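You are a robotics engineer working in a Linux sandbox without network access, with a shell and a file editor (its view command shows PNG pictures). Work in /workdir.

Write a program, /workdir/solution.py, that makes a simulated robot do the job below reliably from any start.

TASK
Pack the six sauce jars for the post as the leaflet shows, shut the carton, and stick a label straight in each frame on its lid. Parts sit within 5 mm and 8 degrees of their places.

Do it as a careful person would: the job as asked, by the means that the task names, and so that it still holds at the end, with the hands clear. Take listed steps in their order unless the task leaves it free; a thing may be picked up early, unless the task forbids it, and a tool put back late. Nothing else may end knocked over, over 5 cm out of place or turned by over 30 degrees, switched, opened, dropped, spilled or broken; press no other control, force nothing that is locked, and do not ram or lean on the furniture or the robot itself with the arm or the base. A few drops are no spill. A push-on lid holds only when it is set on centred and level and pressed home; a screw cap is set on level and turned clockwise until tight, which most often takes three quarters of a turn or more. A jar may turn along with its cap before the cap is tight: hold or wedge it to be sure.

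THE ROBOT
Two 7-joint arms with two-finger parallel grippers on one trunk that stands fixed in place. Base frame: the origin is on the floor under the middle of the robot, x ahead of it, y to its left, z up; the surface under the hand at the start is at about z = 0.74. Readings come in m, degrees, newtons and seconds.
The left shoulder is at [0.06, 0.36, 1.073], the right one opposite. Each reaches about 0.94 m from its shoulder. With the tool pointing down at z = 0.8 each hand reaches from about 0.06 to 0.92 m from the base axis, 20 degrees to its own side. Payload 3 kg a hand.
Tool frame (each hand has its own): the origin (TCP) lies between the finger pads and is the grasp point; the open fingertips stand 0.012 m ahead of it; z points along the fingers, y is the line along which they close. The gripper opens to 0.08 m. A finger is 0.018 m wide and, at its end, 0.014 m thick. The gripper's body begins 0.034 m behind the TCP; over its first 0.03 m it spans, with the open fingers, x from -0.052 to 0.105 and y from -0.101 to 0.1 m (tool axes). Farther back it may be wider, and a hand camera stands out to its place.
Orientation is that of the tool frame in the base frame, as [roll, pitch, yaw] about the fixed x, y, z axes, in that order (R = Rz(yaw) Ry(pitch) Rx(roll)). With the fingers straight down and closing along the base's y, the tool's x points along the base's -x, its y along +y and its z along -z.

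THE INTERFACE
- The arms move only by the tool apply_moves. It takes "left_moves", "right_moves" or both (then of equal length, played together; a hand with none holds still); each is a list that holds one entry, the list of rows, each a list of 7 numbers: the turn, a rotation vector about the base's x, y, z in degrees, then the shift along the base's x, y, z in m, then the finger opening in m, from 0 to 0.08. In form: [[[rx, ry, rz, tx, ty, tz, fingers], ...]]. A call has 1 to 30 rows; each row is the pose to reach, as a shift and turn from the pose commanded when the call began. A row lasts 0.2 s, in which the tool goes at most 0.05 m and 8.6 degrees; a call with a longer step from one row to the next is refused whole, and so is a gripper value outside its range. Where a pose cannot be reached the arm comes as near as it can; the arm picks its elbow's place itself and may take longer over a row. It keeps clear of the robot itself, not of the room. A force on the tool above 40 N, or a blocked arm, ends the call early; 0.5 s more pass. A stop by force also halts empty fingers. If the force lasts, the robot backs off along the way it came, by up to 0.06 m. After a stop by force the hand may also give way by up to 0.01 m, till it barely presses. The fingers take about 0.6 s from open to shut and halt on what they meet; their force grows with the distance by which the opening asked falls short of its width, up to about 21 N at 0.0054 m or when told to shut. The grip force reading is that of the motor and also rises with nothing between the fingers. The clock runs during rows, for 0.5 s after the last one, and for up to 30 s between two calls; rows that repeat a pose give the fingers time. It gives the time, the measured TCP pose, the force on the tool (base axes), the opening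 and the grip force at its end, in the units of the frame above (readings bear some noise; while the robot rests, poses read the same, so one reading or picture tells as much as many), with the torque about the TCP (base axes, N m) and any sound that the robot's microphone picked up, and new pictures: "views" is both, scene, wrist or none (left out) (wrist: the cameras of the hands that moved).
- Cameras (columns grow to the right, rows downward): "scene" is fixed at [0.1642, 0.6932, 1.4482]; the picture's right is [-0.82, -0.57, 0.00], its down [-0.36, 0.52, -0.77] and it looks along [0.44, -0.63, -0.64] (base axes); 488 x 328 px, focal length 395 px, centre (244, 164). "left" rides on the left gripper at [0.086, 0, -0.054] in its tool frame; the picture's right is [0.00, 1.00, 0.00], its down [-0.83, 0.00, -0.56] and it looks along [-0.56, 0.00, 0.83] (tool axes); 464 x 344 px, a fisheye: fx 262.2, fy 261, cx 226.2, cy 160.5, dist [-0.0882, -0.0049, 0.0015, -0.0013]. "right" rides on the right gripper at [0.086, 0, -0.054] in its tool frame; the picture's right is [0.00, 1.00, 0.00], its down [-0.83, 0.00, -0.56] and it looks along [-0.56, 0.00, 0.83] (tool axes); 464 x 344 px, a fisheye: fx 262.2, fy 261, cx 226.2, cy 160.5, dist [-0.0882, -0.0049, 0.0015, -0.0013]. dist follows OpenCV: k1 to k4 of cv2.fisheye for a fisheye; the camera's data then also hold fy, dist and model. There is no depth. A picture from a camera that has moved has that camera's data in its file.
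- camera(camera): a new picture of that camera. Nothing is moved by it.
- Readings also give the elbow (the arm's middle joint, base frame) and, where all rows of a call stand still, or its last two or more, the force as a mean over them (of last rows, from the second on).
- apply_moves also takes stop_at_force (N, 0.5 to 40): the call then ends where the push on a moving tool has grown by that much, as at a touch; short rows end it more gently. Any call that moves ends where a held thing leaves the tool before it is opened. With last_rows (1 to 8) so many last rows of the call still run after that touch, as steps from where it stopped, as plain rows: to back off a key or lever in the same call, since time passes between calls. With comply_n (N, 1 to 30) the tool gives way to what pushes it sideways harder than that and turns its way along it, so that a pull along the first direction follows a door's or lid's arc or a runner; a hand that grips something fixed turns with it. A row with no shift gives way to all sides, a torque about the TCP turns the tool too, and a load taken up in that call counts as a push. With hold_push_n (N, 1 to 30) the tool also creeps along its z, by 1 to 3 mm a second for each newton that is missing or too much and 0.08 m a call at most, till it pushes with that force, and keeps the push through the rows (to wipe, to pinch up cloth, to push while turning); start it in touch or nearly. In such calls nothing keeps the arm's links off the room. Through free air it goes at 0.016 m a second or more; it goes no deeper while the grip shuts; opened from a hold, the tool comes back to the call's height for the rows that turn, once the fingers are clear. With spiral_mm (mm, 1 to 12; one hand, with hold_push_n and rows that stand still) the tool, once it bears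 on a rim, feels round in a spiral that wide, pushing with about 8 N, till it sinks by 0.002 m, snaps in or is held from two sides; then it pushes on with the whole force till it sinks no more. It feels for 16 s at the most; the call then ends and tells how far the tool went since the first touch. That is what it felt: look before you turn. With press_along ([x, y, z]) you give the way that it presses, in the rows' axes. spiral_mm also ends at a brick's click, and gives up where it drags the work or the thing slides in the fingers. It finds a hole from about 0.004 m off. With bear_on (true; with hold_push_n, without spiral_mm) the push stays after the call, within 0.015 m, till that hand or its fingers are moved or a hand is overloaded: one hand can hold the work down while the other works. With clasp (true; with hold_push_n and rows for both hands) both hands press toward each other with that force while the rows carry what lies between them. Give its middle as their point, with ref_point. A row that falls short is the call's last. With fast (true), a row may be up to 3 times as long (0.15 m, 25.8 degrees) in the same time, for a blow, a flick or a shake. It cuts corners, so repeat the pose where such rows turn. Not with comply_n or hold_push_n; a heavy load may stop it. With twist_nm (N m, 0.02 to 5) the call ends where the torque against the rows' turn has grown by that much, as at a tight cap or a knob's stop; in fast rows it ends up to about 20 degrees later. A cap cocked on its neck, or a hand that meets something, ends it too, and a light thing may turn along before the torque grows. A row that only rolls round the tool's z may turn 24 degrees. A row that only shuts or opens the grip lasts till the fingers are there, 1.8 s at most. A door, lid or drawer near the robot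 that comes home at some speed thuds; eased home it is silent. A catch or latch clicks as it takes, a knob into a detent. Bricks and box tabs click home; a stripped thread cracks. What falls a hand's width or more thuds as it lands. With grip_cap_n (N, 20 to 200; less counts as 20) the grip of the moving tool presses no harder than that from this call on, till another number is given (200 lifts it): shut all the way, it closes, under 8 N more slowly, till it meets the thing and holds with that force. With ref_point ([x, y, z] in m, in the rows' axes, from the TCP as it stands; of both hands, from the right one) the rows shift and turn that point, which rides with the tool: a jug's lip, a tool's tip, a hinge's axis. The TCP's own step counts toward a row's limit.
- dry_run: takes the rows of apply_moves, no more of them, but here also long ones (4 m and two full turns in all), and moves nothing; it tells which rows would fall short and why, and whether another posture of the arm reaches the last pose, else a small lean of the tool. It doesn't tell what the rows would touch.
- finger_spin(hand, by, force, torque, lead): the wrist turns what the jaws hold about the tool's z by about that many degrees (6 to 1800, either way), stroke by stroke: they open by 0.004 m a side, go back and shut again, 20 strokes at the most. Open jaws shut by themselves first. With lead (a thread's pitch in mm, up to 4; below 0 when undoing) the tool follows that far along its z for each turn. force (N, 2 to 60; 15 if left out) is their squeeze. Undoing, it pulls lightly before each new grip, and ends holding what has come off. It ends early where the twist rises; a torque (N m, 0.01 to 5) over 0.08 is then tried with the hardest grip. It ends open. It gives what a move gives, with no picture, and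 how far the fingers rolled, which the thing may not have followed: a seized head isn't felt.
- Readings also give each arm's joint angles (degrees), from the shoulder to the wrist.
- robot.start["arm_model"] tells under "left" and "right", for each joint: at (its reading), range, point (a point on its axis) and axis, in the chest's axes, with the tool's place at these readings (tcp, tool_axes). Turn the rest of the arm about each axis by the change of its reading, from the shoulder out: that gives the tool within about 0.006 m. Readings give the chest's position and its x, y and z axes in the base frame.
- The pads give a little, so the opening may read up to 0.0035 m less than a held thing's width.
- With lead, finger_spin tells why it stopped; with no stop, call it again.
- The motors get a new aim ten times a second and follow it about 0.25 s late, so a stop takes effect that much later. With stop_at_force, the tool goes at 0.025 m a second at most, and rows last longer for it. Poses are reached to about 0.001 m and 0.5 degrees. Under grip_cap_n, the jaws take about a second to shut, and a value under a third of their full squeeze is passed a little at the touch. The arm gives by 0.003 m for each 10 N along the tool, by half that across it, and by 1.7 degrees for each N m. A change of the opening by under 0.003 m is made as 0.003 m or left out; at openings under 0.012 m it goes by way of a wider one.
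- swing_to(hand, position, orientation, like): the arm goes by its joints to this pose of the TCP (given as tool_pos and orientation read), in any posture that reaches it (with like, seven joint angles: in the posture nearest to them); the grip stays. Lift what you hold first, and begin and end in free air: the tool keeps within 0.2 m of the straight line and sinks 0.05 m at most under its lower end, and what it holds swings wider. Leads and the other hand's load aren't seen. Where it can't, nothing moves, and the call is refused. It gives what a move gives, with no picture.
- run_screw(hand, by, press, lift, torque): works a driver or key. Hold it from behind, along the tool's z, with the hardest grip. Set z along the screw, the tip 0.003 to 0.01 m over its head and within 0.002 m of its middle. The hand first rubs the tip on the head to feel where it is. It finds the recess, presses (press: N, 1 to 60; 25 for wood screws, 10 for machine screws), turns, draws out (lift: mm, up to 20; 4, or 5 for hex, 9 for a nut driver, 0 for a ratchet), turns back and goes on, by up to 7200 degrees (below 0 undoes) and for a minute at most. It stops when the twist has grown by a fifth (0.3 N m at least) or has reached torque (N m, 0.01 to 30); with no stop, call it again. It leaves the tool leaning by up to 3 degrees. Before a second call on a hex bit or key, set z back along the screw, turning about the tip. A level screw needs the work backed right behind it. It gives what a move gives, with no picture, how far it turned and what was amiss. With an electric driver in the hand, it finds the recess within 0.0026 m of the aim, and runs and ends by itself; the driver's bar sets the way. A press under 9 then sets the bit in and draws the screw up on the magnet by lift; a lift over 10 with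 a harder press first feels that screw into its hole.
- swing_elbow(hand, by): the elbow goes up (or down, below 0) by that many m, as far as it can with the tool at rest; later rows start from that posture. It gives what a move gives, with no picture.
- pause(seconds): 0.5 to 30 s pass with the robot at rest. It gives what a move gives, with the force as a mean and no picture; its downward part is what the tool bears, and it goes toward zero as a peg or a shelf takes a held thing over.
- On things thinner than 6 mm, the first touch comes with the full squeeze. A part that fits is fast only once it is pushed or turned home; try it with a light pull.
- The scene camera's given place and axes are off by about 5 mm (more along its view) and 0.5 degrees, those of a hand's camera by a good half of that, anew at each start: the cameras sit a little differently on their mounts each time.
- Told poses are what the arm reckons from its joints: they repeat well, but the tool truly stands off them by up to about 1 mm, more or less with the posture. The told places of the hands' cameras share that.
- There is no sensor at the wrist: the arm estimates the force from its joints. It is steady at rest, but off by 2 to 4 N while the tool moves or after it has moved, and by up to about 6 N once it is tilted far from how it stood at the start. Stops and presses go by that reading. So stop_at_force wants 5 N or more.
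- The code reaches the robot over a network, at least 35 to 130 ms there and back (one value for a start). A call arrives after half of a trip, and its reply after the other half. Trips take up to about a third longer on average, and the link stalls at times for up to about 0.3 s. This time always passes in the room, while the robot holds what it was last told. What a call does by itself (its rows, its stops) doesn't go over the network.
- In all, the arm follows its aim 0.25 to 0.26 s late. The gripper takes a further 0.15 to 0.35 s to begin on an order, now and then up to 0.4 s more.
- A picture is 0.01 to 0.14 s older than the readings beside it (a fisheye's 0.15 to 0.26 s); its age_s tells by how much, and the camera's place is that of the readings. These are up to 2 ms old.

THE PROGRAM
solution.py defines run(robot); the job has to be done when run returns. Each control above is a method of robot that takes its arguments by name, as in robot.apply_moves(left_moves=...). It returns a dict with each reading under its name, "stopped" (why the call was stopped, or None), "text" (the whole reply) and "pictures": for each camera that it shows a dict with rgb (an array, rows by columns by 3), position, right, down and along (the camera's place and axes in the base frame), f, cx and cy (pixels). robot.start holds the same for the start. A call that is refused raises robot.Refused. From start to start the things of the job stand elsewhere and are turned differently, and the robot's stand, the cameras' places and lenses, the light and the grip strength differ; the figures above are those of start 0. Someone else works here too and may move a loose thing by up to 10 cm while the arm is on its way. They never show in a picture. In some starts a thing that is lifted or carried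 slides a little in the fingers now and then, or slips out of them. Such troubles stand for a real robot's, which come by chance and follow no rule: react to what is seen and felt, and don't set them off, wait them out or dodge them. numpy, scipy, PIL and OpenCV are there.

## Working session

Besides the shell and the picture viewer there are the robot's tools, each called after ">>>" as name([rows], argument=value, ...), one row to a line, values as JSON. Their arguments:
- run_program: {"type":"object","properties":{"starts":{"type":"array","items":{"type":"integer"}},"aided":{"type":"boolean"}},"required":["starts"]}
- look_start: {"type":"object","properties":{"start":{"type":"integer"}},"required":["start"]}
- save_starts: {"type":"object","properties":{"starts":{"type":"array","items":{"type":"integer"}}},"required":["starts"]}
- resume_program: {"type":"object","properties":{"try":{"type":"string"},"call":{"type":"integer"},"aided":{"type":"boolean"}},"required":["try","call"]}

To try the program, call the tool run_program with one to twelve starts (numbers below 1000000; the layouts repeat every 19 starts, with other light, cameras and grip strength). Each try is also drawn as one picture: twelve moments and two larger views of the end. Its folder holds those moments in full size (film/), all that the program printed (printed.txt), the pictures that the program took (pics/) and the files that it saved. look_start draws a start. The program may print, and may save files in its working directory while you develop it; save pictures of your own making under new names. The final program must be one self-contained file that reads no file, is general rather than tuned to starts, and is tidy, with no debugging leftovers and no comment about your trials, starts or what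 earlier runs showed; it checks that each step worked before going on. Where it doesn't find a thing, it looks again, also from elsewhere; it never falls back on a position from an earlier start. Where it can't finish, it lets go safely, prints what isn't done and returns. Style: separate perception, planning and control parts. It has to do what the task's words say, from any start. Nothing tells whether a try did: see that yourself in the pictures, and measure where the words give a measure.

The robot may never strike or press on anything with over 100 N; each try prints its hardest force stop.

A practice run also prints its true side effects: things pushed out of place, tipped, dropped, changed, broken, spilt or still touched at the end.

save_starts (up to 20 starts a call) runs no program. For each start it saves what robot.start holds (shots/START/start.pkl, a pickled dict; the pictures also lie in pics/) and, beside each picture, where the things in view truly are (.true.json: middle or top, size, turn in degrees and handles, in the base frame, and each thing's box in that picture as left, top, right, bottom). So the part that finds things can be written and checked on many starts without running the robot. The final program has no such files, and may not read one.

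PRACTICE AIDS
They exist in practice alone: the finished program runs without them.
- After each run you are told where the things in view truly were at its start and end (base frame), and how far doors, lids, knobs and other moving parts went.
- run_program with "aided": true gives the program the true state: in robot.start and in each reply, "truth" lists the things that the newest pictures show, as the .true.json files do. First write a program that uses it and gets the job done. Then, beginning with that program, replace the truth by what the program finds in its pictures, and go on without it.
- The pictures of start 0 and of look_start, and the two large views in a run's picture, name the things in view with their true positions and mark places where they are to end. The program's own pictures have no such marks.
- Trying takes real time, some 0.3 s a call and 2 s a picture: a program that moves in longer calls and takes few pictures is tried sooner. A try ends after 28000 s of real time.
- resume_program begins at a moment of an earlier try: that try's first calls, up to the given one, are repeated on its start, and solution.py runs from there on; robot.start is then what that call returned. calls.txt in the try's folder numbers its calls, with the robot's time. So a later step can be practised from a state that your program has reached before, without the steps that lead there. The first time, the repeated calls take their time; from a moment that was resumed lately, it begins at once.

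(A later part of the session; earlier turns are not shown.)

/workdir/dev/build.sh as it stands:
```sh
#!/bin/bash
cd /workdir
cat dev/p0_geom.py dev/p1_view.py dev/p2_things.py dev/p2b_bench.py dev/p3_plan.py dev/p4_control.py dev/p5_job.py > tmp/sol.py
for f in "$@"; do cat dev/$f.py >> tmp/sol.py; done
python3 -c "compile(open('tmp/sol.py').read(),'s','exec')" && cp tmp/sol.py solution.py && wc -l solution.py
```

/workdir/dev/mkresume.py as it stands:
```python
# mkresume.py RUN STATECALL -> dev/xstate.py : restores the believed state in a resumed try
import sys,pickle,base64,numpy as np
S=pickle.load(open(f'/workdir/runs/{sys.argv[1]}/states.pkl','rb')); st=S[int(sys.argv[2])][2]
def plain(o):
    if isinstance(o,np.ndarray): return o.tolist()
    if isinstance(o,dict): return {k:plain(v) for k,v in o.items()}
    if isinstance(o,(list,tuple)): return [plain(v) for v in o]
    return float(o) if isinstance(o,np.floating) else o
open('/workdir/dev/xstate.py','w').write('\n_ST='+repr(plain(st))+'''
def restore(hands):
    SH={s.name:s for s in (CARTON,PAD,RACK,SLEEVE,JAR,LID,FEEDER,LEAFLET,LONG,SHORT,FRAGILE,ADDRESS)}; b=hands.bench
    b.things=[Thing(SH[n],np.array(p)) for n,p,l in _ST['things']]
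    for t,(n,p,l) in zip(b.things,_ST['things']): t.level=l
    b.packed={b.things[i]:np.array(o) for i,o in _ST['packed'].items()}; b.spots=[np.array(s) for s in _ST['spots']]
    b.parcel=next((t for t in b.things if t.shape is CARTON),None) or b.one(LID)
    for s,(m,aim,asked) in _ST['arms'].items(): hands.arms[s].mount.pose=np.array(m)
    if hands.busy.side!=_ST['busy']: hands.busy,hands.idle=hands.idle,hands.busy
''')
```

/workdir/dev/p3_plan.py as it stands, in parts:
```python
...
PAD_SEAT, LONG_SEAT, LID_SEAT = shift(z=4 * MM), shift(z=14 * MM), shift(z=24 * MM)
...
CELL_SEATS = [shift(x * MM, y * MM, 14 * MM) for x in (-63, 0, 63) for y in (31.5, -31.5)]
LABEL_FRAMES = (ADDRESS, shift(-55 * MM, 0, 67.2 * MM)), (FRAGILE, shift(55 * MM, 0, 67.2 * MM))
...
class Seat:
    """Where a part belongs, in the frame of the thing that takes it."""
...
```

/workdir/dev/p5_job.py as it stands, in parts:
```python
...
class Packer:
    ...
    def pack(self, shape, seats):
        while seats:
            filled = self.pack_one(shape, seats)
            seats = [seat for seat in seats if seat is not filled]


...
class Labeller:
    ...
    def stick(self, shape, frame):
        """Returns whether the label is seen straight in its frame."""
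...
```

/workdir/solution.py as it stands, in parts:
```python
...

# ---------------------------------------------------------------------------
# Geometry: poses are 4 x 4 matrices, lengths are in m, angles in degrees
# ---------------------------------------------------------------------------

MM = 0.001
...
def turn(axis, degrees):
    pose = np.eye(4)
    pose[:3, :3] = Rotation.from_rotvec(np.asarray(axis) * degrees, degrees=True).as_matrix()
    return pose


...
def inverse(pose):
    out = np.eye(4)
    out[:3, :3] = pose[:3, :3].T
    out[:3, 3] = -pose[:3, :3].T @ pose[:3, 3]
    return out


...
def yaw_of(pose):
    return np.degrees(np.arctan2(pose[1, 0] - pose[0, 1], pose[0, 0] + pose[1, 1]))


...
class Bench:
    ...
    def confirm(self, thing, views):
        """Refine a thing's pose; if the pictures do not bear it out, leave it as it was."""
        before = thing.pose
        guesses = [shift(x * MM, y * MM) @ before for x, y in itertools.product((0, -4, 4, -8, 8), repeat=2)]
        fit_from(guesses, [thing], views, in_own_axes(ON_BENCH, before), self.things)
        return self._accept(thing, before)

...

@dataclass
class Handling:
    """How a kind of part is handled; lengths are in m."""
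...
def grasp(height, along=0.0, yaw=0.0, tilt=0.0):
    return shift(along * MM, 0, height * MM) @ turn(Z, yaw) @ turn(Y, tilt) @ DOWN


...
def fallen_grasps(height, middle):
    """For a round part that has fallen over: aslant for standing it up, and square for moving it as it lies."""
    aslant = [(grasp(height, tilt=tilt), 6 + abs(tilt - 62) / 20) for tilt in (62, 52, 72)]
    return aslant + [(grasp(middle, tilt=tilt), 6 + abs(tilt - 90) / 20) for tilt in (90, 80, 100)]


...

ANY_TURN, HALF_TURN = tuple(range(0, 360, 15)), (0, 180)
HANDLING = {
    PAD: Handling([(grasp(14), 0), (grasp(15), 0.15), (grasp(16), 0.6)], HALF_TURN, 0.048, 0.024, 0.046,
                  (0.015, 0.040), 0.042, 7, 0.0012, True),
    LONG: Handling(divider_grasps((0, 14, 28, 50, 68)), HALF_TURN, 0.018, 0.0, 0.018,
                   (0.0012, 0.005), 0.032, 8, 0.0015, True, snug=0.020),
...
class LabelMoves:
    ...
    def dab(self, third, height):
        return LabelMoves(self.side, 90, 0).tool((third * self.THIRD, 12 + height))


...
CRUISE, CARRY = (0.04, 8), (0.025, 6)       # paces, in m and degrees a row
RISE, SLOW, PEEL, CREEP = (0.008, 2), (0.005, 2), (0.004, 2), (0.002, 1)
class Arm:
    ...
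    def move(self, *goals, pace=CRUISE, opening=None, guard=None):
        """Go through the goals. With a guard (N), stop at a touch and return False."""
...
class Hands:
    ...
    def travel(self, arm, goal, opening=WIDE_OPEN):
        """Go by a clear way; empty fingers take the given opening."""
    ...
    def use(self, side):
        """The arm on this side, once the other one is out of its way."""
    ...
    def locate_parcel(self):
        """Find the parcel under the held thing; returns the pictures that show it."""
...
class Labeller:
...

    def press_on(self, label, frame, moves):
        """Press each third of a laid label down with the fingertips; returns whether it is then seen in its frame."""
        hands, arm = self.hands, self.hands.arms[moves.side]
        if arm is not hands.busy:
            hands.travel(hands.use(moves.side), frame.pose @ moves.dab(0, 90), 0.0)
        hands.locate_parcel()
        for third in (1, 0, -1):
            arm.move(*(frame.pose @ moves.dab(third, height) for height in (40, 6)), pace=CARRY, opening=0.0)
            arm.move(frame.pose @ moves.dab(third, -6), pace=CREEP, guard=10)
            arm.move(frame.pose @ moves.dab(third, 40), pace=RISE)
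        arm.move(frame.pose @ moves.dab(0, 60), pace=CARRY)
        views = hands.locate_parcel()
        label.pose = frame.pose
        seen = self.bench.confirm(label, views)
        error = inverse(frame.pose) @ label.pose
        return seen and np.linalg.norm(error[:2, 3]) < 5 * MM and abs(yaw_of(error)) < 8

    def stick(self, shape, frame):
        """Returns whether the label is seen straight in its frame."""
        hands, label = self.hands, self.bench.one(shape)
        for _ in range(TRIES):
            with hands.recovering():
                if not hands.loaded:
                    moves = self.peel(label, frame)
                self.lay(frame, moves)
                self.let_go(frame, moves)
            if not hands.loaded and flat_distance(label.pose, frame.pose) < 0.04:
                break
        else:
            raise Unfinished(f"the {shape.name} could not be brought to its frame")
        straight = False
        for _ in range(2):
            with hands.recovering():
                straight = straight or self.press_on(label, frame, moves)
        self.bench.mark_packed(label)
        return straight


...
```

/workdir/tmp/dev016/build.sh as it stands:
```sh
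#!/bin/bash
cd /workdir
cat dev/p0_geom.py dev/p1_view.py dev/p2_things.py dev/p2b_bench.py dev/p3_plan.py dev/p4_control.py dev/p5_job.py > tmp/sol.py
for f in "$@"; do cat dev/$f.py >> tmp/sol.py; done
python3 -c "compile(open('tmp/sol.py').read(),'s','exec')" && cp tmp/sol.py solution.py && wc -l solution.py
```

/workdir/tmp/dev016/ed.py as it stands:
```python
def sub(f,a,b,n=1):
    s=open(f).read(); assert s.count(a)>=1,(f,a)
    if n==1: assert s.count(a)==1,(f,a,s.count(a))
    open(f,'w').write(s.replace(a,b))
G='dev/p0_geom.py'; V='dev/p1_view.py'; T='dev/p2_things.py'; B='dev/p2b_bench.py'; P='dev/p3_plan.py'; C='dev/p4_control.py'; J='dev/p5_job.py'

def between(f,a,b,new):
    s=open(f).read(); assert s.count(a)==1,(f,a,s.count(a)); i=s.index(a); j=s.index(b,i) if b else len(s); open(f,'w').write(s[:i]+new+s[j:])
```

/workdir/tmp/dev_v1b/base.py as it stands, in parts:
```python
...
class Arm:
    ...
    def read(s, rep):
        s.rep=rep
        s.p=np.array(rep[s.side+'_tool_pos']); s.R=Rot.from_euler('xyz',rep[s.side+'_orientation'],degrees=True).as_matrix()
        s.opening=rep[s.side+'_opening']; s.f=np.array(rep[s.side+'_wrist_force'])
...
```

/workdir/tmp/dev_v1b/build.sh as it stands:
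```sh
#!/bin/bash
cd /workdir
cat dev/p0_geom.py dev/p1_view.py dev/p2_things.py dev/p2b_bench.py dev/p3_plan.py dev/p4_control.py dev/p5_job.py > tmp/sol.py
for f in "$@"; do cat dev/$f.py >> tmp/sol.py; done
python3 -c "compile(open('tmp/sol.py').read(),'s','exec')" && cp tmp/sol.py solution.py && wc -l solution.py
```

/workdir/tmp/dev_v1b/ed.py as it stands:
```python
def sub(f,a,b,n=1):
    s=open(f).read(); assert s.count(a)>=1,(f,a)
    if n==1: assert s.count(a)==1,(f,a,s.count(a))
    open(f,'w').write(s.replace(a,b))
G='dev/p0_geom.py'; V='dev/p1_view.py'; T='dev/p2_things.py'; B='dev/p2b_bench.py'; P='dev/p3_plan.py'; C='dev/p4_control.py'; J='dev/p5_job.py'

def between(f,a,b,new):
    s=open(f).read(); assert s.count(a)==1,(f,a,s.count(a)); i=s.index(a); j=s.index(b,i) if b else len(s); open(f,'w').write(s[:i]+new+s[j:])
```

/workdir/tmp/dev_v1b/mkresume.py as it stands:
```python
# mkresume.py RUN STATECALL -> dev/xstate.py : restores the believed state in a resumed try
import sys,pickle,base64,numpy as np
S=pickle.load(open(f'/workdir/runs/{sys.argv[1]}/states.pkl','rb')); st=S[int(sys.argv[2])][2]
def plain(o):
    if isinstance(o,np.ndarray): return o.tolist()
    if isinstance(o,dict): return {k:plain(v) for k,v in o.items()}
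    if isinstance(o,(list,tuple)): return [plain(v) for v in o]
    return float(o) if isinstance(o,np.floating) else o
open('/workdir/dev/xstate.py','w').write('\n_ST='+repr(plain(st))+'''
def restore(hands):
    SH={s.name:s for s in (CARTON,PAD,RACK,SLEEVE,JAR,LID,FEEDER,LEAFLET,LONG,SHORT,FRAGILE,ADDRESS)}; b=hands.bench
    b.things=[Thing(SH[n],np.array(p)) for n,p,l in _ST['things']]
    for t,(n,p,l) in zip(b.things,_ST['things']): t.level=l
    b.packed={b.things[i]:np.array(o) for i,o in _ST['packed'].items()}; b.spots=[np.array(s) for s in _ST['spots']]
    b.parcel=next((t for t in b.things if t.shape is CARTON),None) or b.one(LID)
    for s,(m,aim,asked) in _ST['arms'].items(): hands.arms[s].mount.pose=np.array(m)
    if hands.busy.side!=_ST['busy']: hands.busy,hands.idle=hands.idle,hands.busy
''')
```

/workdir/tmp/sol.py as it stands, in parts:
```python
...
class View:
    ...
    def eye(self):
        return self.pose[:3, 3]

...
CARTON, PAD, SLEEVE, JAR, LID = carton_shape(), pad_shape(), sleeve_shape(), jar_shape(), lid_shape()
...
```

```bash
cd /workdir && cat > tmp/e.py <<'EOF'
exec(open('dev/ed.py').read())
sub(P,'''    return aslant + [(grasp(middle, tilt=tilt), 6 + abs(tilt - 90) / 20) for tilt in (90, 80, 100)]
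''','''    square = [(grasp(middle, along, tilt=90) @ turn(Z, half), 6 + along / 8)
              for along in (2, 8, 11.5) for half in HALF_TURN]
    return aslant + square
''')
sub(P,'''ANY_TURN, HALF_TURN = tuple(range(0, 360, 15)), (0, 180)
''','')
sub(P,'''@dataclass
class Handling:''','''ANY_TURN, HALF_TURN = tuple(range(0, 360, 15)), (0, 180)


@dataclass
class Handling:''')
sub(P,'''# ---------------------------------------------------------------------------

ANY_TURN''','''# ---------------------------------------------------------------------------

ANY_TURN''')
between(J,'    def press_on','    def stick','''    def press_on(self, label, frame, moves):
        """Press each third of a laid label down with the fingertips; returns whether it is then seen in its frame.

        They skim from the far end to the tab, which may still stand up and is thereby folded over.
        """
        hands, arm = self.hands, self.hands.arms[moves.side]
        if arm is not hands.busy:
            hands.travel(hands.use(moves.side), frame.pose @ moves.dab(0, 90), 0.0)
        hands.locate_parcel()
        arm.move(*(frame.pose @ moves.dab(1, height) for height in (45, 10)), pace=CARRY, opening=0.0)
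        for third in (1, 0, -1):
            arm.move(frame.pose @ moves.dab(third, 4), pace=SLOW, guard=10)
            arm.move(frame.pose @ moves.dab(third, -6), pace=CREEP, guard=10)
            arm.move(frame.pose @ moves.dab(third, 4), pace=CREEP)
        arm.move(frame.pose @ moves.dab(-1, 30), frame.pose @ moves.dab(0, 60), pace=RISE)
        views = hands.locate_parcel()
        label.pose = frame.pose
        seen = self.bench.confirm(label, views)
        error = inverse(frame.pose) @ label.pose
        return seen and np.linalg.norm(error[:2, 3]) < 5 * MM and abs(yaw_of(error)) < 8

''')
EOF
python3 tmp/e.py && dev/build.sh && awk 'length>120' solution.py; grep -n "press_on" runs/040_start100/trace.txt | sed -E 's/ el\[[^]]*\]//' | cut -c1-230 | head -40; cat dev/xl.py
```

```text
1995 solution.py
706:  #366 PIC 117 l views<locate_parcel<press_on
709:  #368 t865.9 l move<press_on<stick n8 [585.9 160.9 848.1 | -179.8 -0.1 92.3] e[-0.7, -0.6, -1.1] F[1.5, -1.1, 0.6] op0.0 gf24.1 
710:  #369 t867.9 l move<press_on<stick n8 [586.2 161.2 843.9 | -179.8 -0.1 92.3] e[-0.4, -0.3, 6.7] F[-1.3, 0.4, 5.0] op0.0 gf24.2 ["stopped in row 7 (left hand): the force on the tool changed by as much as was asked; the command
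711:  #370 t869.8 l move<press_on<stick n7 [587.0 161.1 883.3 | 180.0 0.0 92.2] e[0.4, -0.4, 0.1] F[1.0, -0.1, -0.5] op0.0 gf24.5 
712:  #371 t871.8 l move<press_on<stick n7 [560.4 161.1 848.6 | -179.9 0.0 92.3] e[0.5, 0.6, -0.6] F[1.6, -1.5, 1.2] op0.0 gf23.9 
713:  #372 t873.5 l move<press_on<stick n8 [560.2 160.0 844.1 | -179.9 0.0 92.2] e[0.3, -0.5, 6.9] F[1.8, -1.0, 1.4] op0.0 gf24.0 ["stopped in row 6 (left hand): the force on the tool changed by as much as was asked; the commanded
714:  #373 t875.5 l move<press_on<stick n7 [560.1 161.3 882.8 | 180.0 0.0 92.2] e[0.2, 0.8, -0.4] F[1.5, -0.6, 0.7] op0.0 gf24.0 
715:  #374 t877.1 l move<press_on<stick n7 [533.9 159.8 870.8 | 179.8 0.0 92.2] e[0.7, 0.3, 21.6] F[1.9, 1.3, 3.4] op0.0095 gf2.8 ['stopped in row 6 (left hand): the force on the tool passed its limit at 40 N (the readings are fro
720:  #378 PIC 119 l views<locate_parcel<press_on
723:  #380 t883.6 l move<press_on<stick n8 [586.4 161.8 848.4 | -179.8 -0.0 92.2] e[-0.5, 0.2, -0.8] F[0.9, -1.3, 0.6] op0.0 gf23.5 
724:  #381 t885.4 l move<press_on<stick n8 [586.3 161.7 843.9 | -179.8 -0.0 92.2] e[-0.6, 0.1, 6.7] F[0.3, -0.2, 1.5] op0.0 gf24.5 ["stopped in row 6 (left hand): the force on the tool changed by as much as was asked; the commande
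725:  #382 t887.4 l move<press_on<stick n7 [587.0 161.1 883.1 | -179.8 -0.0 92.2] e[0.1, -0.5, -0.1] F[1.3, -0.8, -0.5] op0.0 gf24.6 
726:  #383 t889.3 l move<press_on<stick n7 [560.7 160.4 849.1 | 179.8 0.0 92.2] e[0.5, -0.2, -0.1] F[0.4, 0.7, 0.8] op0.0 gf24.3 
727:  #384 t891.2 l move<press_on<stick n8 [560.6 160.8 843.8 | 179.8 0.0 92.2] e[0.4, 0.2, 6.6] F[1.2, -0.4, 0.4] op0.0 gf24.5 ["stopped in row 6 (left hand): the force on the tool changed by as much as was asked; the commanded p
728:  #385 t893.2 l move<press_on<stick n7 [559.9 160.0 883.4 | -179.8 -0.1 92.1] e[-0.3, -0.6, 0.2] F[1.1, -1.6, 0.8] op0.0 gf24.1 
729:  #386 t895.2 l move<press_on<stick n7 [533.6 159.4 849.1 | -179.8 -0.1 92.2] e[0.1, -0.2, -0.1] F[1.7, -2.0, 0.8] op0.0 gf24.1 
730:  #387 t897.0 l move<press_on<stick n8 [533.9 159.4 844.0 | -179.8 -0.1 92.2] e[0.4, -0.2, 6.8] F[2.1, -1.3, 1.9] op0.0 gf24.6 ["stopped in row 6 (left hand): the force on the tool changed by as much as was asked; the commande
731:  #388 t899.0 l move<press_on<stick n7 [533.4 159.0 883.0 | 179.8 0.0 91.9] e[-0.1, -0.6, -0.2] F[-0.3, -1.1, 0.5] op0.0 gf23.8 
732:  #389 t900.4 l move<press_on<stick n4 [560.3 161.1 903.1 | 179.8 0.0 91.9] e[0.1, 0.5, -0.1] F[0.2, -2.3, -0.1] op0.0 gf23.7 
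733:  #390 PIC 121 l views<locate_parcel<press_on
778:  #426 PIC 126 l views<locate_parcel<press_on
781:  #428 t982.2 l move<press_on<stick n9 [590.6 51.6 848.8 | -179.8 -0.1 92.5] e[-0.4, 0.0, -0.4] F[1.3, -1.0, 0.0] op0.0 gf23.7 
782:  #429 t984.0 l move<press_on<stick n8 [590.6 51.4 844.0 | -179.8 -0.1 92.5] e[-0.4, -0.2, 6.8] F[1.2, -1.1, 0.4] op0.0 gf23.7 ["stopped in row 6 (left hand): the force on the tool changed by as much as was asked; the commande
783:  #430 t986.0 l move<press_on<stick n7 [591.1 51.5 883.3 | -179.9 0.0 92.0] e[0.1, -0.1, 0.1] F[0.3, -1.2, 0.5] op0.0 gf24.1 
784:  #431 t988.0 l move<press_on<stick n7 [564.2 51.1 849.4 | -179.9 0.0 92.0] e[-0.1, 0.6, 0.2] F[0.4, -0.3, 1.9] op0.0 gf24.3 
785:  #432 t989.9 l move<press_on<stick n9 [563.9 51.1 844.1 | -179.9 0.0 92.0] e[-0.4, 0.6, 6.9] F[0.5, -1.2, 2.3] op0.0 gf24.2 ["stopped in row 7 (left hand): the force on the tool changed by as much as was asked; the commanded 
786:  #433 t991.9 l move<press_on<stick n7 [564.8 49.7 883.1 | 179.6 0.0 92.5] e[0.5, -0.8, -0.1] F[0.5, -0.7, -1.6] op0.0 gf24.0 
787:  #434 t993.9 l move<press_on<stick n7 [537.8 49.1 848.5 | 179.6 0.0 92.5] e[0.2, -0.4, -0.7] F[2.0, 0.2, 0.8] op0.0 gf24.3 
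788:  #435 t995.6 l move<press_on<stick n8 [538.0 49.0 844.0 | -179.9 0.0 92.5] e[0.4, -0.5, 6.8] F[1.3, -0.9, 1.4] op0.0 gf24.6 ["stopped in row 6 (left hand): the force on the tool changed by as much as was asked; the commanded 
789:  #436 t997.6 l move<press_on<stick n7 [537.4 49.9 883.5 | 180.0 0.0 92.0] e[-0.2, 0.4, 0.3] F[1.5, -1.1, -0.5] op0.0 gf25.0 
790:  #437 t999.0 l move<press_on<stick n4 [563.8 50.9 903.0 | 180.0 0.0 92.0] e[-0.5, 0.4, -0.2] F[0.8, -2.2, 0.7] op0.0 gf24.4 
791:  #438 PIC 128 l views<locate_parcel<press_on


def leaflet_steps(hands, flaws):
    bench, packer, labeller = hands.bench, Packer(hands), Labeller(hands)
    yield "finding the things"
    hands.take_stock()
    for side in reversed(SIDES):
        hands.calibrate(side)
    yield "the lid"
    packer.pack(LID, [Seat(bench.parcel, LID_SEAT)])
    for shape, offset in LABEL_FRAMES:
        yield f"the {shape.name}"
        if not labeller.stick(shape, Seat(bench.parcel, offset)):
            flaws.append(f"the {shape.name} is not seen straight in its frame")
```

```bash
cd /workdir && (timeout 560 python3 dev/t22.py 0 5 6 7 8 > tmp/o0.txt &) ; timeout 560 python3 dev/t22.py 11 12 13 15 16 > tmp/o1.txt; sleep 30; cat tmp/o0.txt tmp/o1.txt
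```

```text
0 eve:ok2 15s jar:ok 26s jar:ok2 27s
5 eve:NO(take) 3s eve:ok2 13s eve:ok 16s jar:ok 36s jar:ok 40s
6 jar:ok2 26s jar:ok 26s jar:ok 27s
7 eve:ok 11s jar:ok2 50s
11 eve:NO(take) 8s eve:ok 7s jar:ok2 28s jar:ok 23s jar:NO(take) 1s
12 eve:ok2 11s eve:ok 6s eve:ok2 9s jar:ok 27s
13 eve:ok 7s eve:ok2 14s jar:ok2 33s
15 eve:ok 8s jar:ok2 35s
16 eve:ok 8s eve:ok2 19s jar:ok2 40s jar:ok2 36s jar:ok 32s
{'net sleeve': (0.9, 10), 'sauce jar': (0.8888888888888888, 9)}
```

```bash
cd /workdir && python3 dev/mkresume.py 040_start111 136 && cat > dev/xr.py <<'EOF'

def leaflet_steps(hands, flaws):
    bench, packer, labeller = hands.bench, Packer(hands), Labeller(hands)
    yield "restore"
    restore(hands)
    for a in hands.arms.values(): a.aim=a.pose
    hands.busy,hands.idle=hands.arms['right'],hands.arms['left']
    yield "the net sleeves"
    packer.pack(SLEEVE, [Seat(bench.parcel, offset) for offset in CELL_SEATS[1:]])
    yield "the jars"
    packer.pack(JAR, [Seat(thing, np.eye(4)) for thing in bench.packed if thing.shape is SLEEVE])
    yield "the lid"
    packer.pack(LID, [Seat(bench.parcel, LID_SEAT)])
    for shape, offset in LABEL_FRAMES:
        yield f"the {shape.name}"
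        if not labeller.stick(shape, Seat(bench.parcel, offset)):
            flaws.append(f"the {shape.name} is not seen straight in its frame")
EOF
dev/build.sh tail xstate xr; head -3 runs/040_start111/calls.txt; sed -n 148,152p runs/040_start111/calls.txt
```

```text
2119 solution.py
1 3.0 s apply_moves
2 5.2 s apply_moves
3 5.4 s camera
148 311.9 s apply_moves
149 313.3 s apply_moves
150 314.8 s apply_moves
151 315.1 s camera
152 317.2 s apply_moves
```

>>> resume_program(try="040_start111", call=150, aided=true)

```text
start 111: the program ran to its end; ended at 1118 s after 359 calls; force stops 0; side effects: none; picture: runs/045_start111/film.png
truly, at the start (base frame, m): jar carton middle [0.615, 0.096, 0.763], turned -95.0 degrees; foam pad middle [0.425, 0.131, 0.745], turned 113.0 degrees; long divider middle [0.471, 0.352, 0.764], turned -72.0 degrees; short divider middle [0.431, 0.339, 0.764], turned -72.0 degrees; short divider middle [0.391, 0.327, 0.764], turned -72.0 degrees; net sleeve middle [0.349, -0.031, 0.764], turned -90.0 degrees; sauce jar middle [0.543, -0.082, 0.775], turned 14.0 degrees; net sleeve middle [0.366, -0.145, 0.764], turned 110.0 degrees; sauce jar middle [0.552, -0.161, 0.775], turned 161.0 degrees; net sleeve middle [0.37, -0.234, 0.764], turned 124.0 degrees; sauce jar middle [0.587, -0.238, 0.775], turned 46.0 degrees; net sleeve middle [0.426, -0.06, 0.764], turned 158.0 degrees; sauce jar middle [0.657, -0.065, 0.775], turned -39.0 degrees; net sleeve middle [0.466, -0.151, 0.764], turned 165.0 degrees; sauce jar middle [0.649, -0.155, 0.775], turned -103.0 degrees; net sleeve middle [0.455, -0.242, 0.764], turned 170.0 degrees
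truly, at the end (base frame, m): jar carton middle [0.617, 0.093, 0.763], turned -94.0 degrees; carton lid middle [0.618, 0.092, 0.815], turned 86.0 degrees; address label middle [0.621, 0.148, 0.831], turned -94.0 degrees; fragile label middle [0.615, 0.038, 0.831], turned -94.0 degrees; blue label roll middle [0.443, 0.593, 0.76], turned -10.0 degrees; red label roll middle [0.533, 0.593, 0.76], turned -90.0 degrees; spool middle [0.443, 0.683, 0.78], turned -90.0 degrees; divider stand middle [0.43, 0.339, 0.749], turned -72.0 degrees; spool middle [0.533, 0.683, 0.78], turned -90.0 degrees; yellow label roll middle [0.623, 0.593, 0.76], turned -50.0 degrees; clip disc middle [0.366, 0.715, 0.748], turned 90.0 degrees; spool block middle [0.533, 0.683, 0.747], turned -90.0 degrees; spool middle [0.623, 0.683, 0.78], turned -90.0 degrees
solution.py:1636: UserWarning: Gimbal lock detected. Setting third angle to zero since it is not possible to uniquely determine all angles.
  if bench.confirm(thing, [view]) or bench.search(thing, [view], 0.15):
Setback: the net sleeve is not where the hand can take it.
Setback: a pose was out of reach.
Setback: a pose was out of reach.
Setback: a pose was out of reach.
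Setback: a pose was out of reach.
solution.py:1704: UserWarning: Gimbal lock detected. Setting third angle to zero since it is not possible to uniquely determine all angles.
  if not self.bench.confirm(part, views) or flat_distance(before, part.pose) > 4 * MM:
solution.py:1706: UserWarning: Gimbal lock detected. Setting third angle to zero since it is not possible to uniquely determine all angles.
  self.bench.confirm(part, views + [view])
Setback: the sauce jar slipped out of the fingers.
The parcel is packed, shut and labelled.
cpu 118.352992296
```

```bash
cd /workdir; grep -n "Setback\|STATE" runs/045_start111/trace.txt | head -40; awk '/^  #[0-9]+/{n=substr($1,2)+0} n>=60 && n<=160' runs/045_start111/trace.txt | grep -v "PIC\|Gimbal" | sed -E 's/ el\[[^]]*\]//' | cut -c1-330 | grep -n "Setback\|out of\|search" | head -30
```

```text
3:  STATE after call 0: pack_one net sleeve
9:Setback: the net sleeve is not where the hand can take it.
52:  STATE after call 27: pack_one net sleeve
86:  STATE after call 44: pack_one net sleeve
88:Setback: a pose was out of reach.
94:Setback: a pose was out of reach.
100:Setback: a pose was out of reach.
106:Setback: a pose was out of reach.
153:  STATE after call 86: pack_one net sleeve
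187:  STATE after call 103: pack_one net sleeve
221:  STATE after call 119: pack_one sauce jar
256:  STATE after call 135: pack_one sauce jar
289:  STATE after call 151: pack_one sauce jar
303:Setback: the sauce jar slipped out of the fingers.
348:  STATE after call 185: pack_one sauce jar
382:  STATE after call 202: pack_one sauce jar
416:  STATE after call 219: pack_one sauce jar
451:  STATE after call 236: pack_one lid
492:  STATE after call 259: stick address label
551:  STATE after call 308: stick fragile label
164:Setback: the sauce jar slipped out of the fingers.
```

```bash
cd /workdir && sed -n '3,9p;86,152p' runs/045_start111/trace.txt | sed -E 's/ el\[[^]]*\]//' | cut -c1-420
```

```text
  STATE after call 0: pack_one net sleeve
  #1 t320.7 r move<travel<approach n13 [465.6 -153.0 864.7 | 180.0 -0.1 -149.9] e[-0.1, -0.2, -0.3] F[0.0, -1.4, 0.6] op0.068 gf0.1 
  #2 PIC 0 r locate<approach<pick
    confirm net sleeve -> False sup 0.15/67 [465.7 -152.8 740.0 | 0.0 0.0 0.0] moved [0.0 0.0 0.0 | 0.0 0.0 0.0] TRUE-est [-10.7, -89.2, -0.0] yaw 0.0
    search net sleeve -> True sup 0.82/33 [518.0 3.8 766.5 | 163.9 90.0 0.0] moved [52.2 156.6 26.5 | 163.9 90.0 0.0] TRUE-est [0.1, -1.2, -0.5] yaw 0.0
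    confirm sauce jar -> True sup 0.81/48 [658.9 -62.9 740.0 | -0.0 -0.0 0.0] moved [4.7 3.2 -0.0 | 0.0 -0.0 -0.0] TRUE-est [-1.9, -2.1, 0.0] yaw 0.0
Setback: the net sleeve is not where the hand can take it.
  STATE after call 44: pack_one net sleeve
  #45 t410.8 r move<travel<approach n26 [489.2 0.1 866.8 | -166.9 -51.8 1.6] e[15.4, 8.9, 1.8] F[-3.4, 1.9, 2.7] op0.0685 gf0.1 ["right hand out of reach, approached as far as the arm can: row 21 (row 21: the arm would meet the robot's body; short by 0.009 m and 5.0 degrees)"]
Setback: a pose was out of reach.
  #46 t412.4 r move<back_off<recovering n5 [489.3 -0.4 875.9 | -166.9 -51.8 1.6] e[0.1, -0.5, -0.9] F[-2.8, 1.5, 2.0] op0.0685 gf0.1 
  #47 t414.0 l move<back_off<recovering n5 [420.0 500.0 1049.8 | 180.0 0.0 179.8] e[-0.3, -0.2, -0.4] F[1.4, 1.9, -0.5] op0.0799 gf0.0 
  #48 PIC 15 r locate<pack_one<g
    confirm net sleeve -> True sup 0.88/52 [517.6 4.2 766.5 | 162.4 90.0 0.0] moved [-0.0 1.0 1.5 | 0.2 -0.0 -0.0] TRUE-est [0.3, -1.0, -0.5] yaw 0.0
  #49 t415.9 r move<travel<approach n6 [489.3 -0.3 875.9 | -166.9 -51.8 1.6] e[16.7, 9.7, 10.9] F[-2.6, 1.6, 1.9] op0.0685 gf0.1 ["right hand out of reach, approached as far as the arm can: row 1 (row 1: the arm would meet the robot's body; short by 0.01 m and 6.0 degrees)"]
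Setback: a pose was out of reach.
  #50 t417.6 r move<back_off<recovering n5 [489.1 -0.0 886.1 | -166.9 -51.8 1.6] e[-0.2, 0.3, 0.2] F[-2.8, 1.9, 1.1] op0.0685 gf0.1 
  #51 t419.2 l move<back_off<recovering n4 [420.1 500.2 1060.0 | 180.0 0.1 179.8] e[0.1, 0.2, 0.2] F[0.1, 1.3, -0.3] op0.0799 gf0.0 
  #52 PIC 16 r locate<pack_one<g
    confirm net sleeve -> True sup 0.85/52 [517.6 4.0 766.5 | 161.9 90.0 0.0] moved [-0.0 0.2 0.1 | -0.5 -0.0 0.0] TRUE-est [0.2, -0.5, -0.5] yaw 0.0
  #53 t421.4 r move<travel<approach n6 [489.1 -0.0 886.1 | -166.9 -51.8 1.6] e[16.3, 10.7, 21.1] F[-2.8, 1.9, 1.1] op0.0685 gf0.0 ["right hand out of reach, approached as far as the arm can: row 1 (row 1: the arm would meet the robot's body; short by 0.01 m and 6.0 degrees)"]
Setback: a pose was out of reach.
  #54 t423.0 r move<back_off<recovering n5 [489.3 0.1 896.5 | -166.9 -51.8 1.6] e[0.2, 0.1, 0.4] F[-3.4, 1.5, 0.6] op0.0685 gf0.1 
  #55 t424.6 l move<back_off<recovering n5 [419.6 499.9 1070.1 | 180.0 0.0 179.8] e[-0.5, -0.3, 0.1] F[-0.8, 1.9, 1.3] op0.0799 gf0.0 
  #56 PIC 17 r locate<pack_one<g
    confirm net sleeve -> True sup 0.90/52 [517.6 4.4 766.5 | 161.8 90.0 0.0] moved [-0.0 -0.4 -0.1 | -0.1 -0.0 -0.0] TRUE-est [0.2, -0.8, -0.5] yaw 0.0
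  #57 t426.9 r move<travel<approach n6 [489.3 0.1 896.4 | -166.9 -51.8 1.6] e[21.2, 12.1, 31.4] F[-3.2, 1.9, 0.6] op0.0685 gf0.2 ["right hand out of reach, approached as far as the arm can: row 1 (row 1: the arm would meet the robot's body; short by 0.012 m and 6.0 degrees)"]
Setback: a pose was out of reach.
  #58 t428.5 r move<back_off<recovering n5 [489.5 -0.3 906.0 | -166.8 -51.8 1.5] e[0.2, -0.4, -0.4] F[-3.7, 1.3, 1.3] op0.0685 gf0.0 
  #59 t430.1 l move<back_off<recovering n5 [420.1 500.0 1080.2 | 180.0 0.0 179.8] e[0.5, 0.1, 0.1] F[-0.6, 1.5, 1.0] op0.0799 gf0.0 
  #60 PIC 18 r locate<pack_one<g
    confirm net sleeve -> True sup 0.90/52 [517.6 4.4 766.5 | 161.9 90.0 0.0] moved [-0.0 -0.0 -0.0 | 0.2 -0.0 -0.0] TRUE-est [0.2, -0.9, -0.5] yaw 0.0
  #61 t438.2 r move<travel<use n30 [433.6 -370.9 1041.0 | -177.0 9.7 -143.3] e[0.2, 0.1, 1.0] F[-2.2, -0.7, 1.1] op0.0799 gf0.1 
  #62 t440.4 r move<travel<use n8 [419.3 -459.6 1040.1 | 179.8 0.2 179.9] e[-0.7, 0.4, 0.1] F[-1.4, 0.4, 0.8] op0.0799 gf0.0 
  #63 t441.9 l move<travel<approach n4 [420.1 499.8 1040.0 | 180.0 0.0 179.8] e[0.1, -0.2, 0.0] F[-0.4, 1.3, 1.9] op0.0799 gf0.1 
  #64 t448.6 l move<travel<approach n30 [472.9 -9.9 1005.1 | 179.9 -57.9 18.2] e[0.1, 0.4, 0.1] F[-1.9, 1.2, 1.7] op0.068 gf0.1 
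  #65 t450.4 l move<travel<approach n6 [473.2 -10.4 864.5 | 180.0 -57.8 18.2] e[0.4, -0.1, -0.5] F[-1.3, 0.7, 1.9] op0.068 gf0.2 
  #66 PIC 19 l locate<approach<pick
    confirm net sleeve -> True sup 0.87/67 [517.5 3.1 766.5 | 162.5 90.0 0.0] moved [-0.0 1.2 0.4 | 0.6 -0.0 -0.0] TRUE-est [0.3, 0.1, -0.5] yaw 0.0
  #67 t453.2 l move<approach<pick n7 [472.2 -10.7 798.9 | 179.9 -57.8 17.7] e[-0.4, 0.4, 0.4] F[-1.1, 0.8, 2.2] op0.068 gf0.0 
  #68 PIC 20 l pick<fetch<pack_one
    confirm net sleeve -> True sup 0.74/66 [517.1 3.2 766.5 | 161.7 90.0 0.0] moved [-0.0 -0.3 0.4 | -0.9 -0.0 -0.0] TRUE-est [0.7, 0.3, -0.5] yaw 0.0
    confirm net sleeve -> True sup 0.77/131 [517.3 3.2 766.5 | 162.0 90.0 0.0] moved [-0.0 0.1 -0.2 | 0.3 -0.0 -0.0] TRUE-est [0.5, 0.2, -0.5] yaw 0.0
  #69 t456.1 l move<pick<fetch n10 [472.6 -11.6 766.3 | 180.0 -57.8 17.7] e[0.1, -0.2, -0.2] F[-1.1, 1.1, 2.4] op0.068 gf0.2 
  #70 t458.2 l shut<pick<fetch n2 [472.8 -11.5 766.7 | -179.8 -58.1 17.9] e[0.3, -0.1, 0.3] F[-0.6, 0.5, 2.7] op0.0294 gf39.2 
  #71 t459.3 l shut<pick<fetch n2 [472.8 -11.5 766.7 | -179.8 -58.1 17.9] e[0.2, -0.0, 0.2] F[-0.5, 0.7, 2.8] op0.0294 gf40.2 
  #72 t461.4 l move<pick<fetch n7 [472.5 -11.4 786.7 | -179.9 -58.1 17.9] e[-0.2, 0.1, 0.1] F[-0.4, 0.5, 2.4] op0.0294 gf40.0 
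  #73 t468.2 l move<travel<carry n30 [567.0 79.5 896.7 | 162.8 27.1 110.8] e[-0.4, -1.0, -0.4] F[-2.4, -0.2, 1.0] op0.0294 gf40.1 
  #74 t470.6 l move<travel<carry n9 [582.9 96.1 866.9 | 180.0 32.0 131.2] e[-0.2, 0.3, -0.2] F[-1.1, 0.3, 1.2] op0.0294 gf40.4 
  #75 t471.9 r move<travel<post_watcher n3 [419.6 -459.9 1039.8 | 179.8 0.2 180.0] e[-0.4, 0.1, -0.2] F[-0.8, -0.9, 0.6] op0.0799 gf0.0 
  #76 t475.8 r move<travel<post_watcher n16 [400.9 -70.9 944.8 | -179.9 36.9 -139.8] e[0.2, 0.4, -0.0] F[-2.9, 0.7, 1.5] op0.0799 gf0.0 
  #77 PIC 21 l views<locate_parcel<aim
  #78 PIC 22 r watch<views<locate_parcel
    confirm carton -> True sup 0.88/204 [614.4 91.8 740.0 | 0.0 -0.0 -93.7] moved [2.0 -0.0 0.0 | 0.0 -0.0 0.1] TRUE-est [0.6, 2.2, 0.0] yaw -0.3
    fit_pair net sleeve -> True sup 0.44/80 [581.9 96.9 819.5 | 0.0 0.9 -48.8] moved [-1.3 -0.2 -0.3 | 0.0 0.9 0.0] TRUE-est [0.9, 0.3, -0.5] yaw 0.0
    fit_pair carton -> True sup 0.88/206 [614.5 91.9 740.0 | 0.0 -0.0 -93.7] TRUE-est [0.5, 2.1, 0.0] yaw -0.3
    slide net sleeve [0.6 -0.2 -0.1 | -0.0 0.9 0.0]
    misfit net sleeve aim<insert<pack_one aside 3.3 high 25.5 lean 0.9 [-3.1 1.1 25.5 | 0.0 0.9 -0.1]
  #79 t479.1 l move<aim<insert n8 [584.1 93.8 841.4 | 180.0 32.5 131.2] e[0.5, 0.2, -0.0] F[-1.6, 0.0, 1.6] op0.0294 gf40.0 
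  #80 PIC 23 l views<locate_parcel<aim
  #81 PIC 24 r watch<views<locate_parcel
    confirm carton -> True sup 0.83/213 [614.5 92.1 740.0 | 0.0 -0.0 -93.7] moved [-0.2 -0.1 0.0 | 0.0 -0.0 0.0] TRUE-est [0.5, 1.9, -0.0] yaw -0.3
    fit_pair net sleeve -> True sup 0.56/80 [583.3 94.1 794.0 | -0.0 0.3 -48.8] moved [0.1 -0.2 -0.0 | -0.0 -0.1 -0.0] TRUE-est [1.6, -0.0, -1.0] yaw 0.0
    fit_pair carton -> True sup 0.82/212 [614.6 92.3 740.0 | 0.0 -0.0 -93.7] TRUE-est [0.4, 1.7, -0.0] yaw -0.3
    slide net sleeve [0.6 -0.4 -0.0 | 0.0 0.8 -0.0]
    misfit net sleeve aim<insert<pack_one aside 0.2 high -0.0 lean 0.3 [0.2 -0.1 -0.0 | -0.0 0.3 -0.1]
  #82 t484.5 l move<insert<pack_one n19 [584.1 94.1 808.9 | -179.9 33.0 131.3] e[0.3, -0.1, -0.0] F[-2.9, 0.3, 0.3] op0.0294 gf39.7 
  #83 t485.9 l set_fingers<let_go<insert n2 [584.1 94.1 809.0 | -179.9 33.0 131.3] e[0.2, -0.1, 0.1] F[-3.1, 0.3, 0.5] op0.0603 gf0.1 
  #84 t488.6 l move<insert<pack_one n10 [584.1 94.4 869.0 | 179.9 32.9 131.4] e[0.1, 0.2, 0.1] F[-0.5, 0.7, 0.4] op0.0603 gf0.0 
  #85 PIC 25 l views<sits<pack_one
  #86 PIC 26 r watch<views<sits
    fit_pair net sleeve -> True sup 0.69/113 [584.7 92.5 754.3 | -0.2 0.1 -93.7] moved [1.8 1.6 0.3 | -0.2 0.1 -0.0] TRUE-est [1.2, 1.6, -0.3] yaw 0.0
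    fit_pair carton -> True sup 0.88/225 [614.3 91.8 740.0 | 0.0 -0.0 -93.7] TRUE-est [0.7, 2.2, -0.0] yaw -0.3
    misfit net sleeve sits<pack_one<g aside 2.3 high 0.3 lean 0.2 [1.3 1.9 0.3 | -0.2 0.1 0.1]
```

```bash
cd /workdir && grep "press_on" runs/045_start111/trace.txt | sed -E 's/ el\[[^]]*\]//' | cut -c1-200 | head -16; sed -n '298,312p' runs/045_start111/trace.txt | sed -E 's/ el\[[^]]*\]//' | cut -c1-220
```

```text
  #294 PIC 84 l views<locate_parcel<press_on
  #296 t986.4 l move<press_on<stick n9 [646.4 146.2 852.5 | -179.8 -0.1 85.9] e[-0.2, -0.1, -0.7] F[-1.1, 2.4, 2.4] op0.0 gf27.8 
  #297 t987.9 l move<press_on<stick n4 [646.5 146.3 846.9 | -179.8 -0.1 85.9] e[-0.1, -0.0, -0.3] F[0.1, 1.3, 2.8] op0.0 gf27.4 
  #298 t989.5 l move<press_on<stick n7 [646.5 146.6 844.3 | -179.8 -0.1 85.9] e[-0.1, 0.3, 7.1] F[0.1, 2.0, 4.3] op0.0 gf27.3 ["stopped in row 5 (left hand): the force on the tool changed by as much a
  #299 t991.1 l move<press_on<stick n4 [646.3 146.3 846.7 | 179.9 0.3 86.4] e[-0.3, -0.0, -0.5] F[-0.2, 1.9, 2.6] op0.0 gf26.8 
  #300 t993.4 l move<press_on<stick n8 [620.6 147.8 847.1 | 179.9 0.3 86.4] e[0.6, -0.3, -0.1] F[-0.4, 0.2, 2.4] op0.0 gf27.2 
  #301 t995.0 l move<press_on<stick n7 [620.3 148.3 844.4 | 180.0 0.1 86.4] e[0.3, 0.2, 7.2] F[-1.5, 0.9, 2.1] op0.0 gf26.6 ["stopped in row 5 (left hand): the force on the tool changed by as much as 
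  #302 t996.4 l move<press_on<stick n4 [619.5 147.6 846.8 | 180.0 0.1 85.9] e[-0.5, -0.5, -0.4] F[-1.3, 0.8, 2.8] op0.0 gf27.2 
  #303 t998.6 l move<press_on<stick n8 [593.8 149.7 846.6 | 180.0 0.1 85.9] e[0.4, -0.3, -0.6] F[0.8, 1.3, 2.0] op0.0 gf27.1 
  #304 t1000.2 l move<press_on<stick n7 [593.7 150.2 844.3 | 180.0 0.1 85.8] e[0.3, 0.2, 7.1] F[-1.0, 2.5, 5.7] op0.0 gf27.4 ["stopped in row 5 (left hand): the force on the tool changed by as much as
  #305 t1001.7 l move<press_on<stick n4 [592.9 149.1 846.8 | 179.6 -0.3 86.3] e[-0.5, -0.9, -0.4] F[-0.6, 0.8, 1.9] op0.0 gf27.1 
  #306 t1004.7 l move<press_on<stick n12 [620.0 148.2 902.7 | -179.7 -0.3 86.3] e[0.0, 0.1, -0.5] F[-0.3, 0.9, 1.5] op0.0 gf27.1 
  #307 PIC 86 l views<locate_parcel<press_on
  #343 PIC 91 l views<locate_parcel<press_on
  #345 t1090.7 l move<press_on<stick n9 [638.8 34.9 852.5 | 180.0 -0.2 86.4] e[-0.6, -0.1, -0.7] F[-0.5, 1.8, 1.6] op0.0 gf29.1 
  #346 t1092.1 l move<press_on<stick n4 [638.7 34.8 846.2 | 180.0 -0.1 86.4] e[-0.7, -0.2, -1.0] F[-1.6, 0.9, 1.4] op0.0 gf29.7 
  #156 t672.5 r move<pick<fetch n10 [650.1 -153.7 803.2 | -179.9 0.4 -165.1] e[0.4, 0.1, 0.2] F[-2.1, -0.5, 1.8] op0.0601 gf0.1 
  #157 t674.0 r shut<pick<fetch n2 [650.1 -153.7 803.3 | -179.9 0.4 -165.1] e[0.3, 0.1, 0.2] F[-1.8, -1.0, 2.2] op0.0428 gf40.5 
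  #158 t675.0 r shut<pick<fetch n2 [650.1 -153.7 803.3 | -179.9 0.4 -165.1] e[0.2, 0.0, 0.2] F[-1.7, -0.9, 2.4] op0.0428 gf40.2 
  #159 t677.1 r move<pick<fetch n7 [650.2 -154.1 822.9 | -179.9 0.4 -165.1] e[0.2, -0.4, -0.3] F[-2.0, 0.4, 0.2] op0.0428 gf39.7 
  #160 t679.1 r move<travel<carry n17 [649.5 -114.9 903.1 | -179.5 0.0 -160.9] e[3.0, -208.0, 0.1] F[-0.6, -2.0, 0.2] op0.03 gf0.0 ['heard: thud', 'stopped in row 7 (right hand): the held thing left the tool; the command
Setback: the sauce jar slipped out of the fingers.
  #161 t680.6 r set_fingers<back_off<recovering n2 [649.4 -114.7 902.9 | -179.6 0.1 -160.9] e[-0.1, 0.2, -0.2] F[-0.5, -1.2, 0.8] op0.044 gf0.1 
  #162 t682.0 r move<back_off<recovering n4 [649.1 -114.9 913.2 | -179.6 0.1 -160.9] e[-0.3, -0.2, 0.3] F[-0.9, -2.4, 0.4] op0.044 gf0.1 
  #163 t683.7 l move<back_off<recovering n5 [419.6 499.7 1050.4 | 179.9 0.0 179.8] e[0.0, -0.3, 0.0] F[-1.1, 0.8, 2.2] op0.0799 gf0.0 
  #164 PIC 49 r locate<pack_one<g
    confirm sauce jar -> False sup 0.08/72 [649.7 -115.4 740.0 | 0.0 0.0 19.1] moved [0.0 0.0 0.0 | 0.0 0.0 0.0] TRUE-est [-6.7, -39.6, 0.0] yaw 0.0
    search sauce jar -> True sup 0.81/68 [643.3 -154.6 740.0 | -0.0 -0.0 -0.0] moved [-18.9 -35.0 -0.0 | -0.0 -0.0 -19.1] TRUE-est [-0.3, -0.4, 0.0] yaw 0.0
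  #165 t694.7 r move<travel<approach n7 [643.4 -154.8 865.0 | 179.9 -0.1 -164.9] e[0.1, -0.2, 0.0] F[-0.9, -1.0, 1.2] op0.0601 gf0.1 
  #166 PIC 50 r locate<approach<pick
    confirm sauce jar -> True sup 0.86/74 [643.2 -154.5 740.0 | -0.0 -0.0 -0.0] moved [-0.1 0.1 -0.0 | 0.0 0.0 0.0] TRUE-est [-0.2, -0.5, 0.0] yaw 0.0
```

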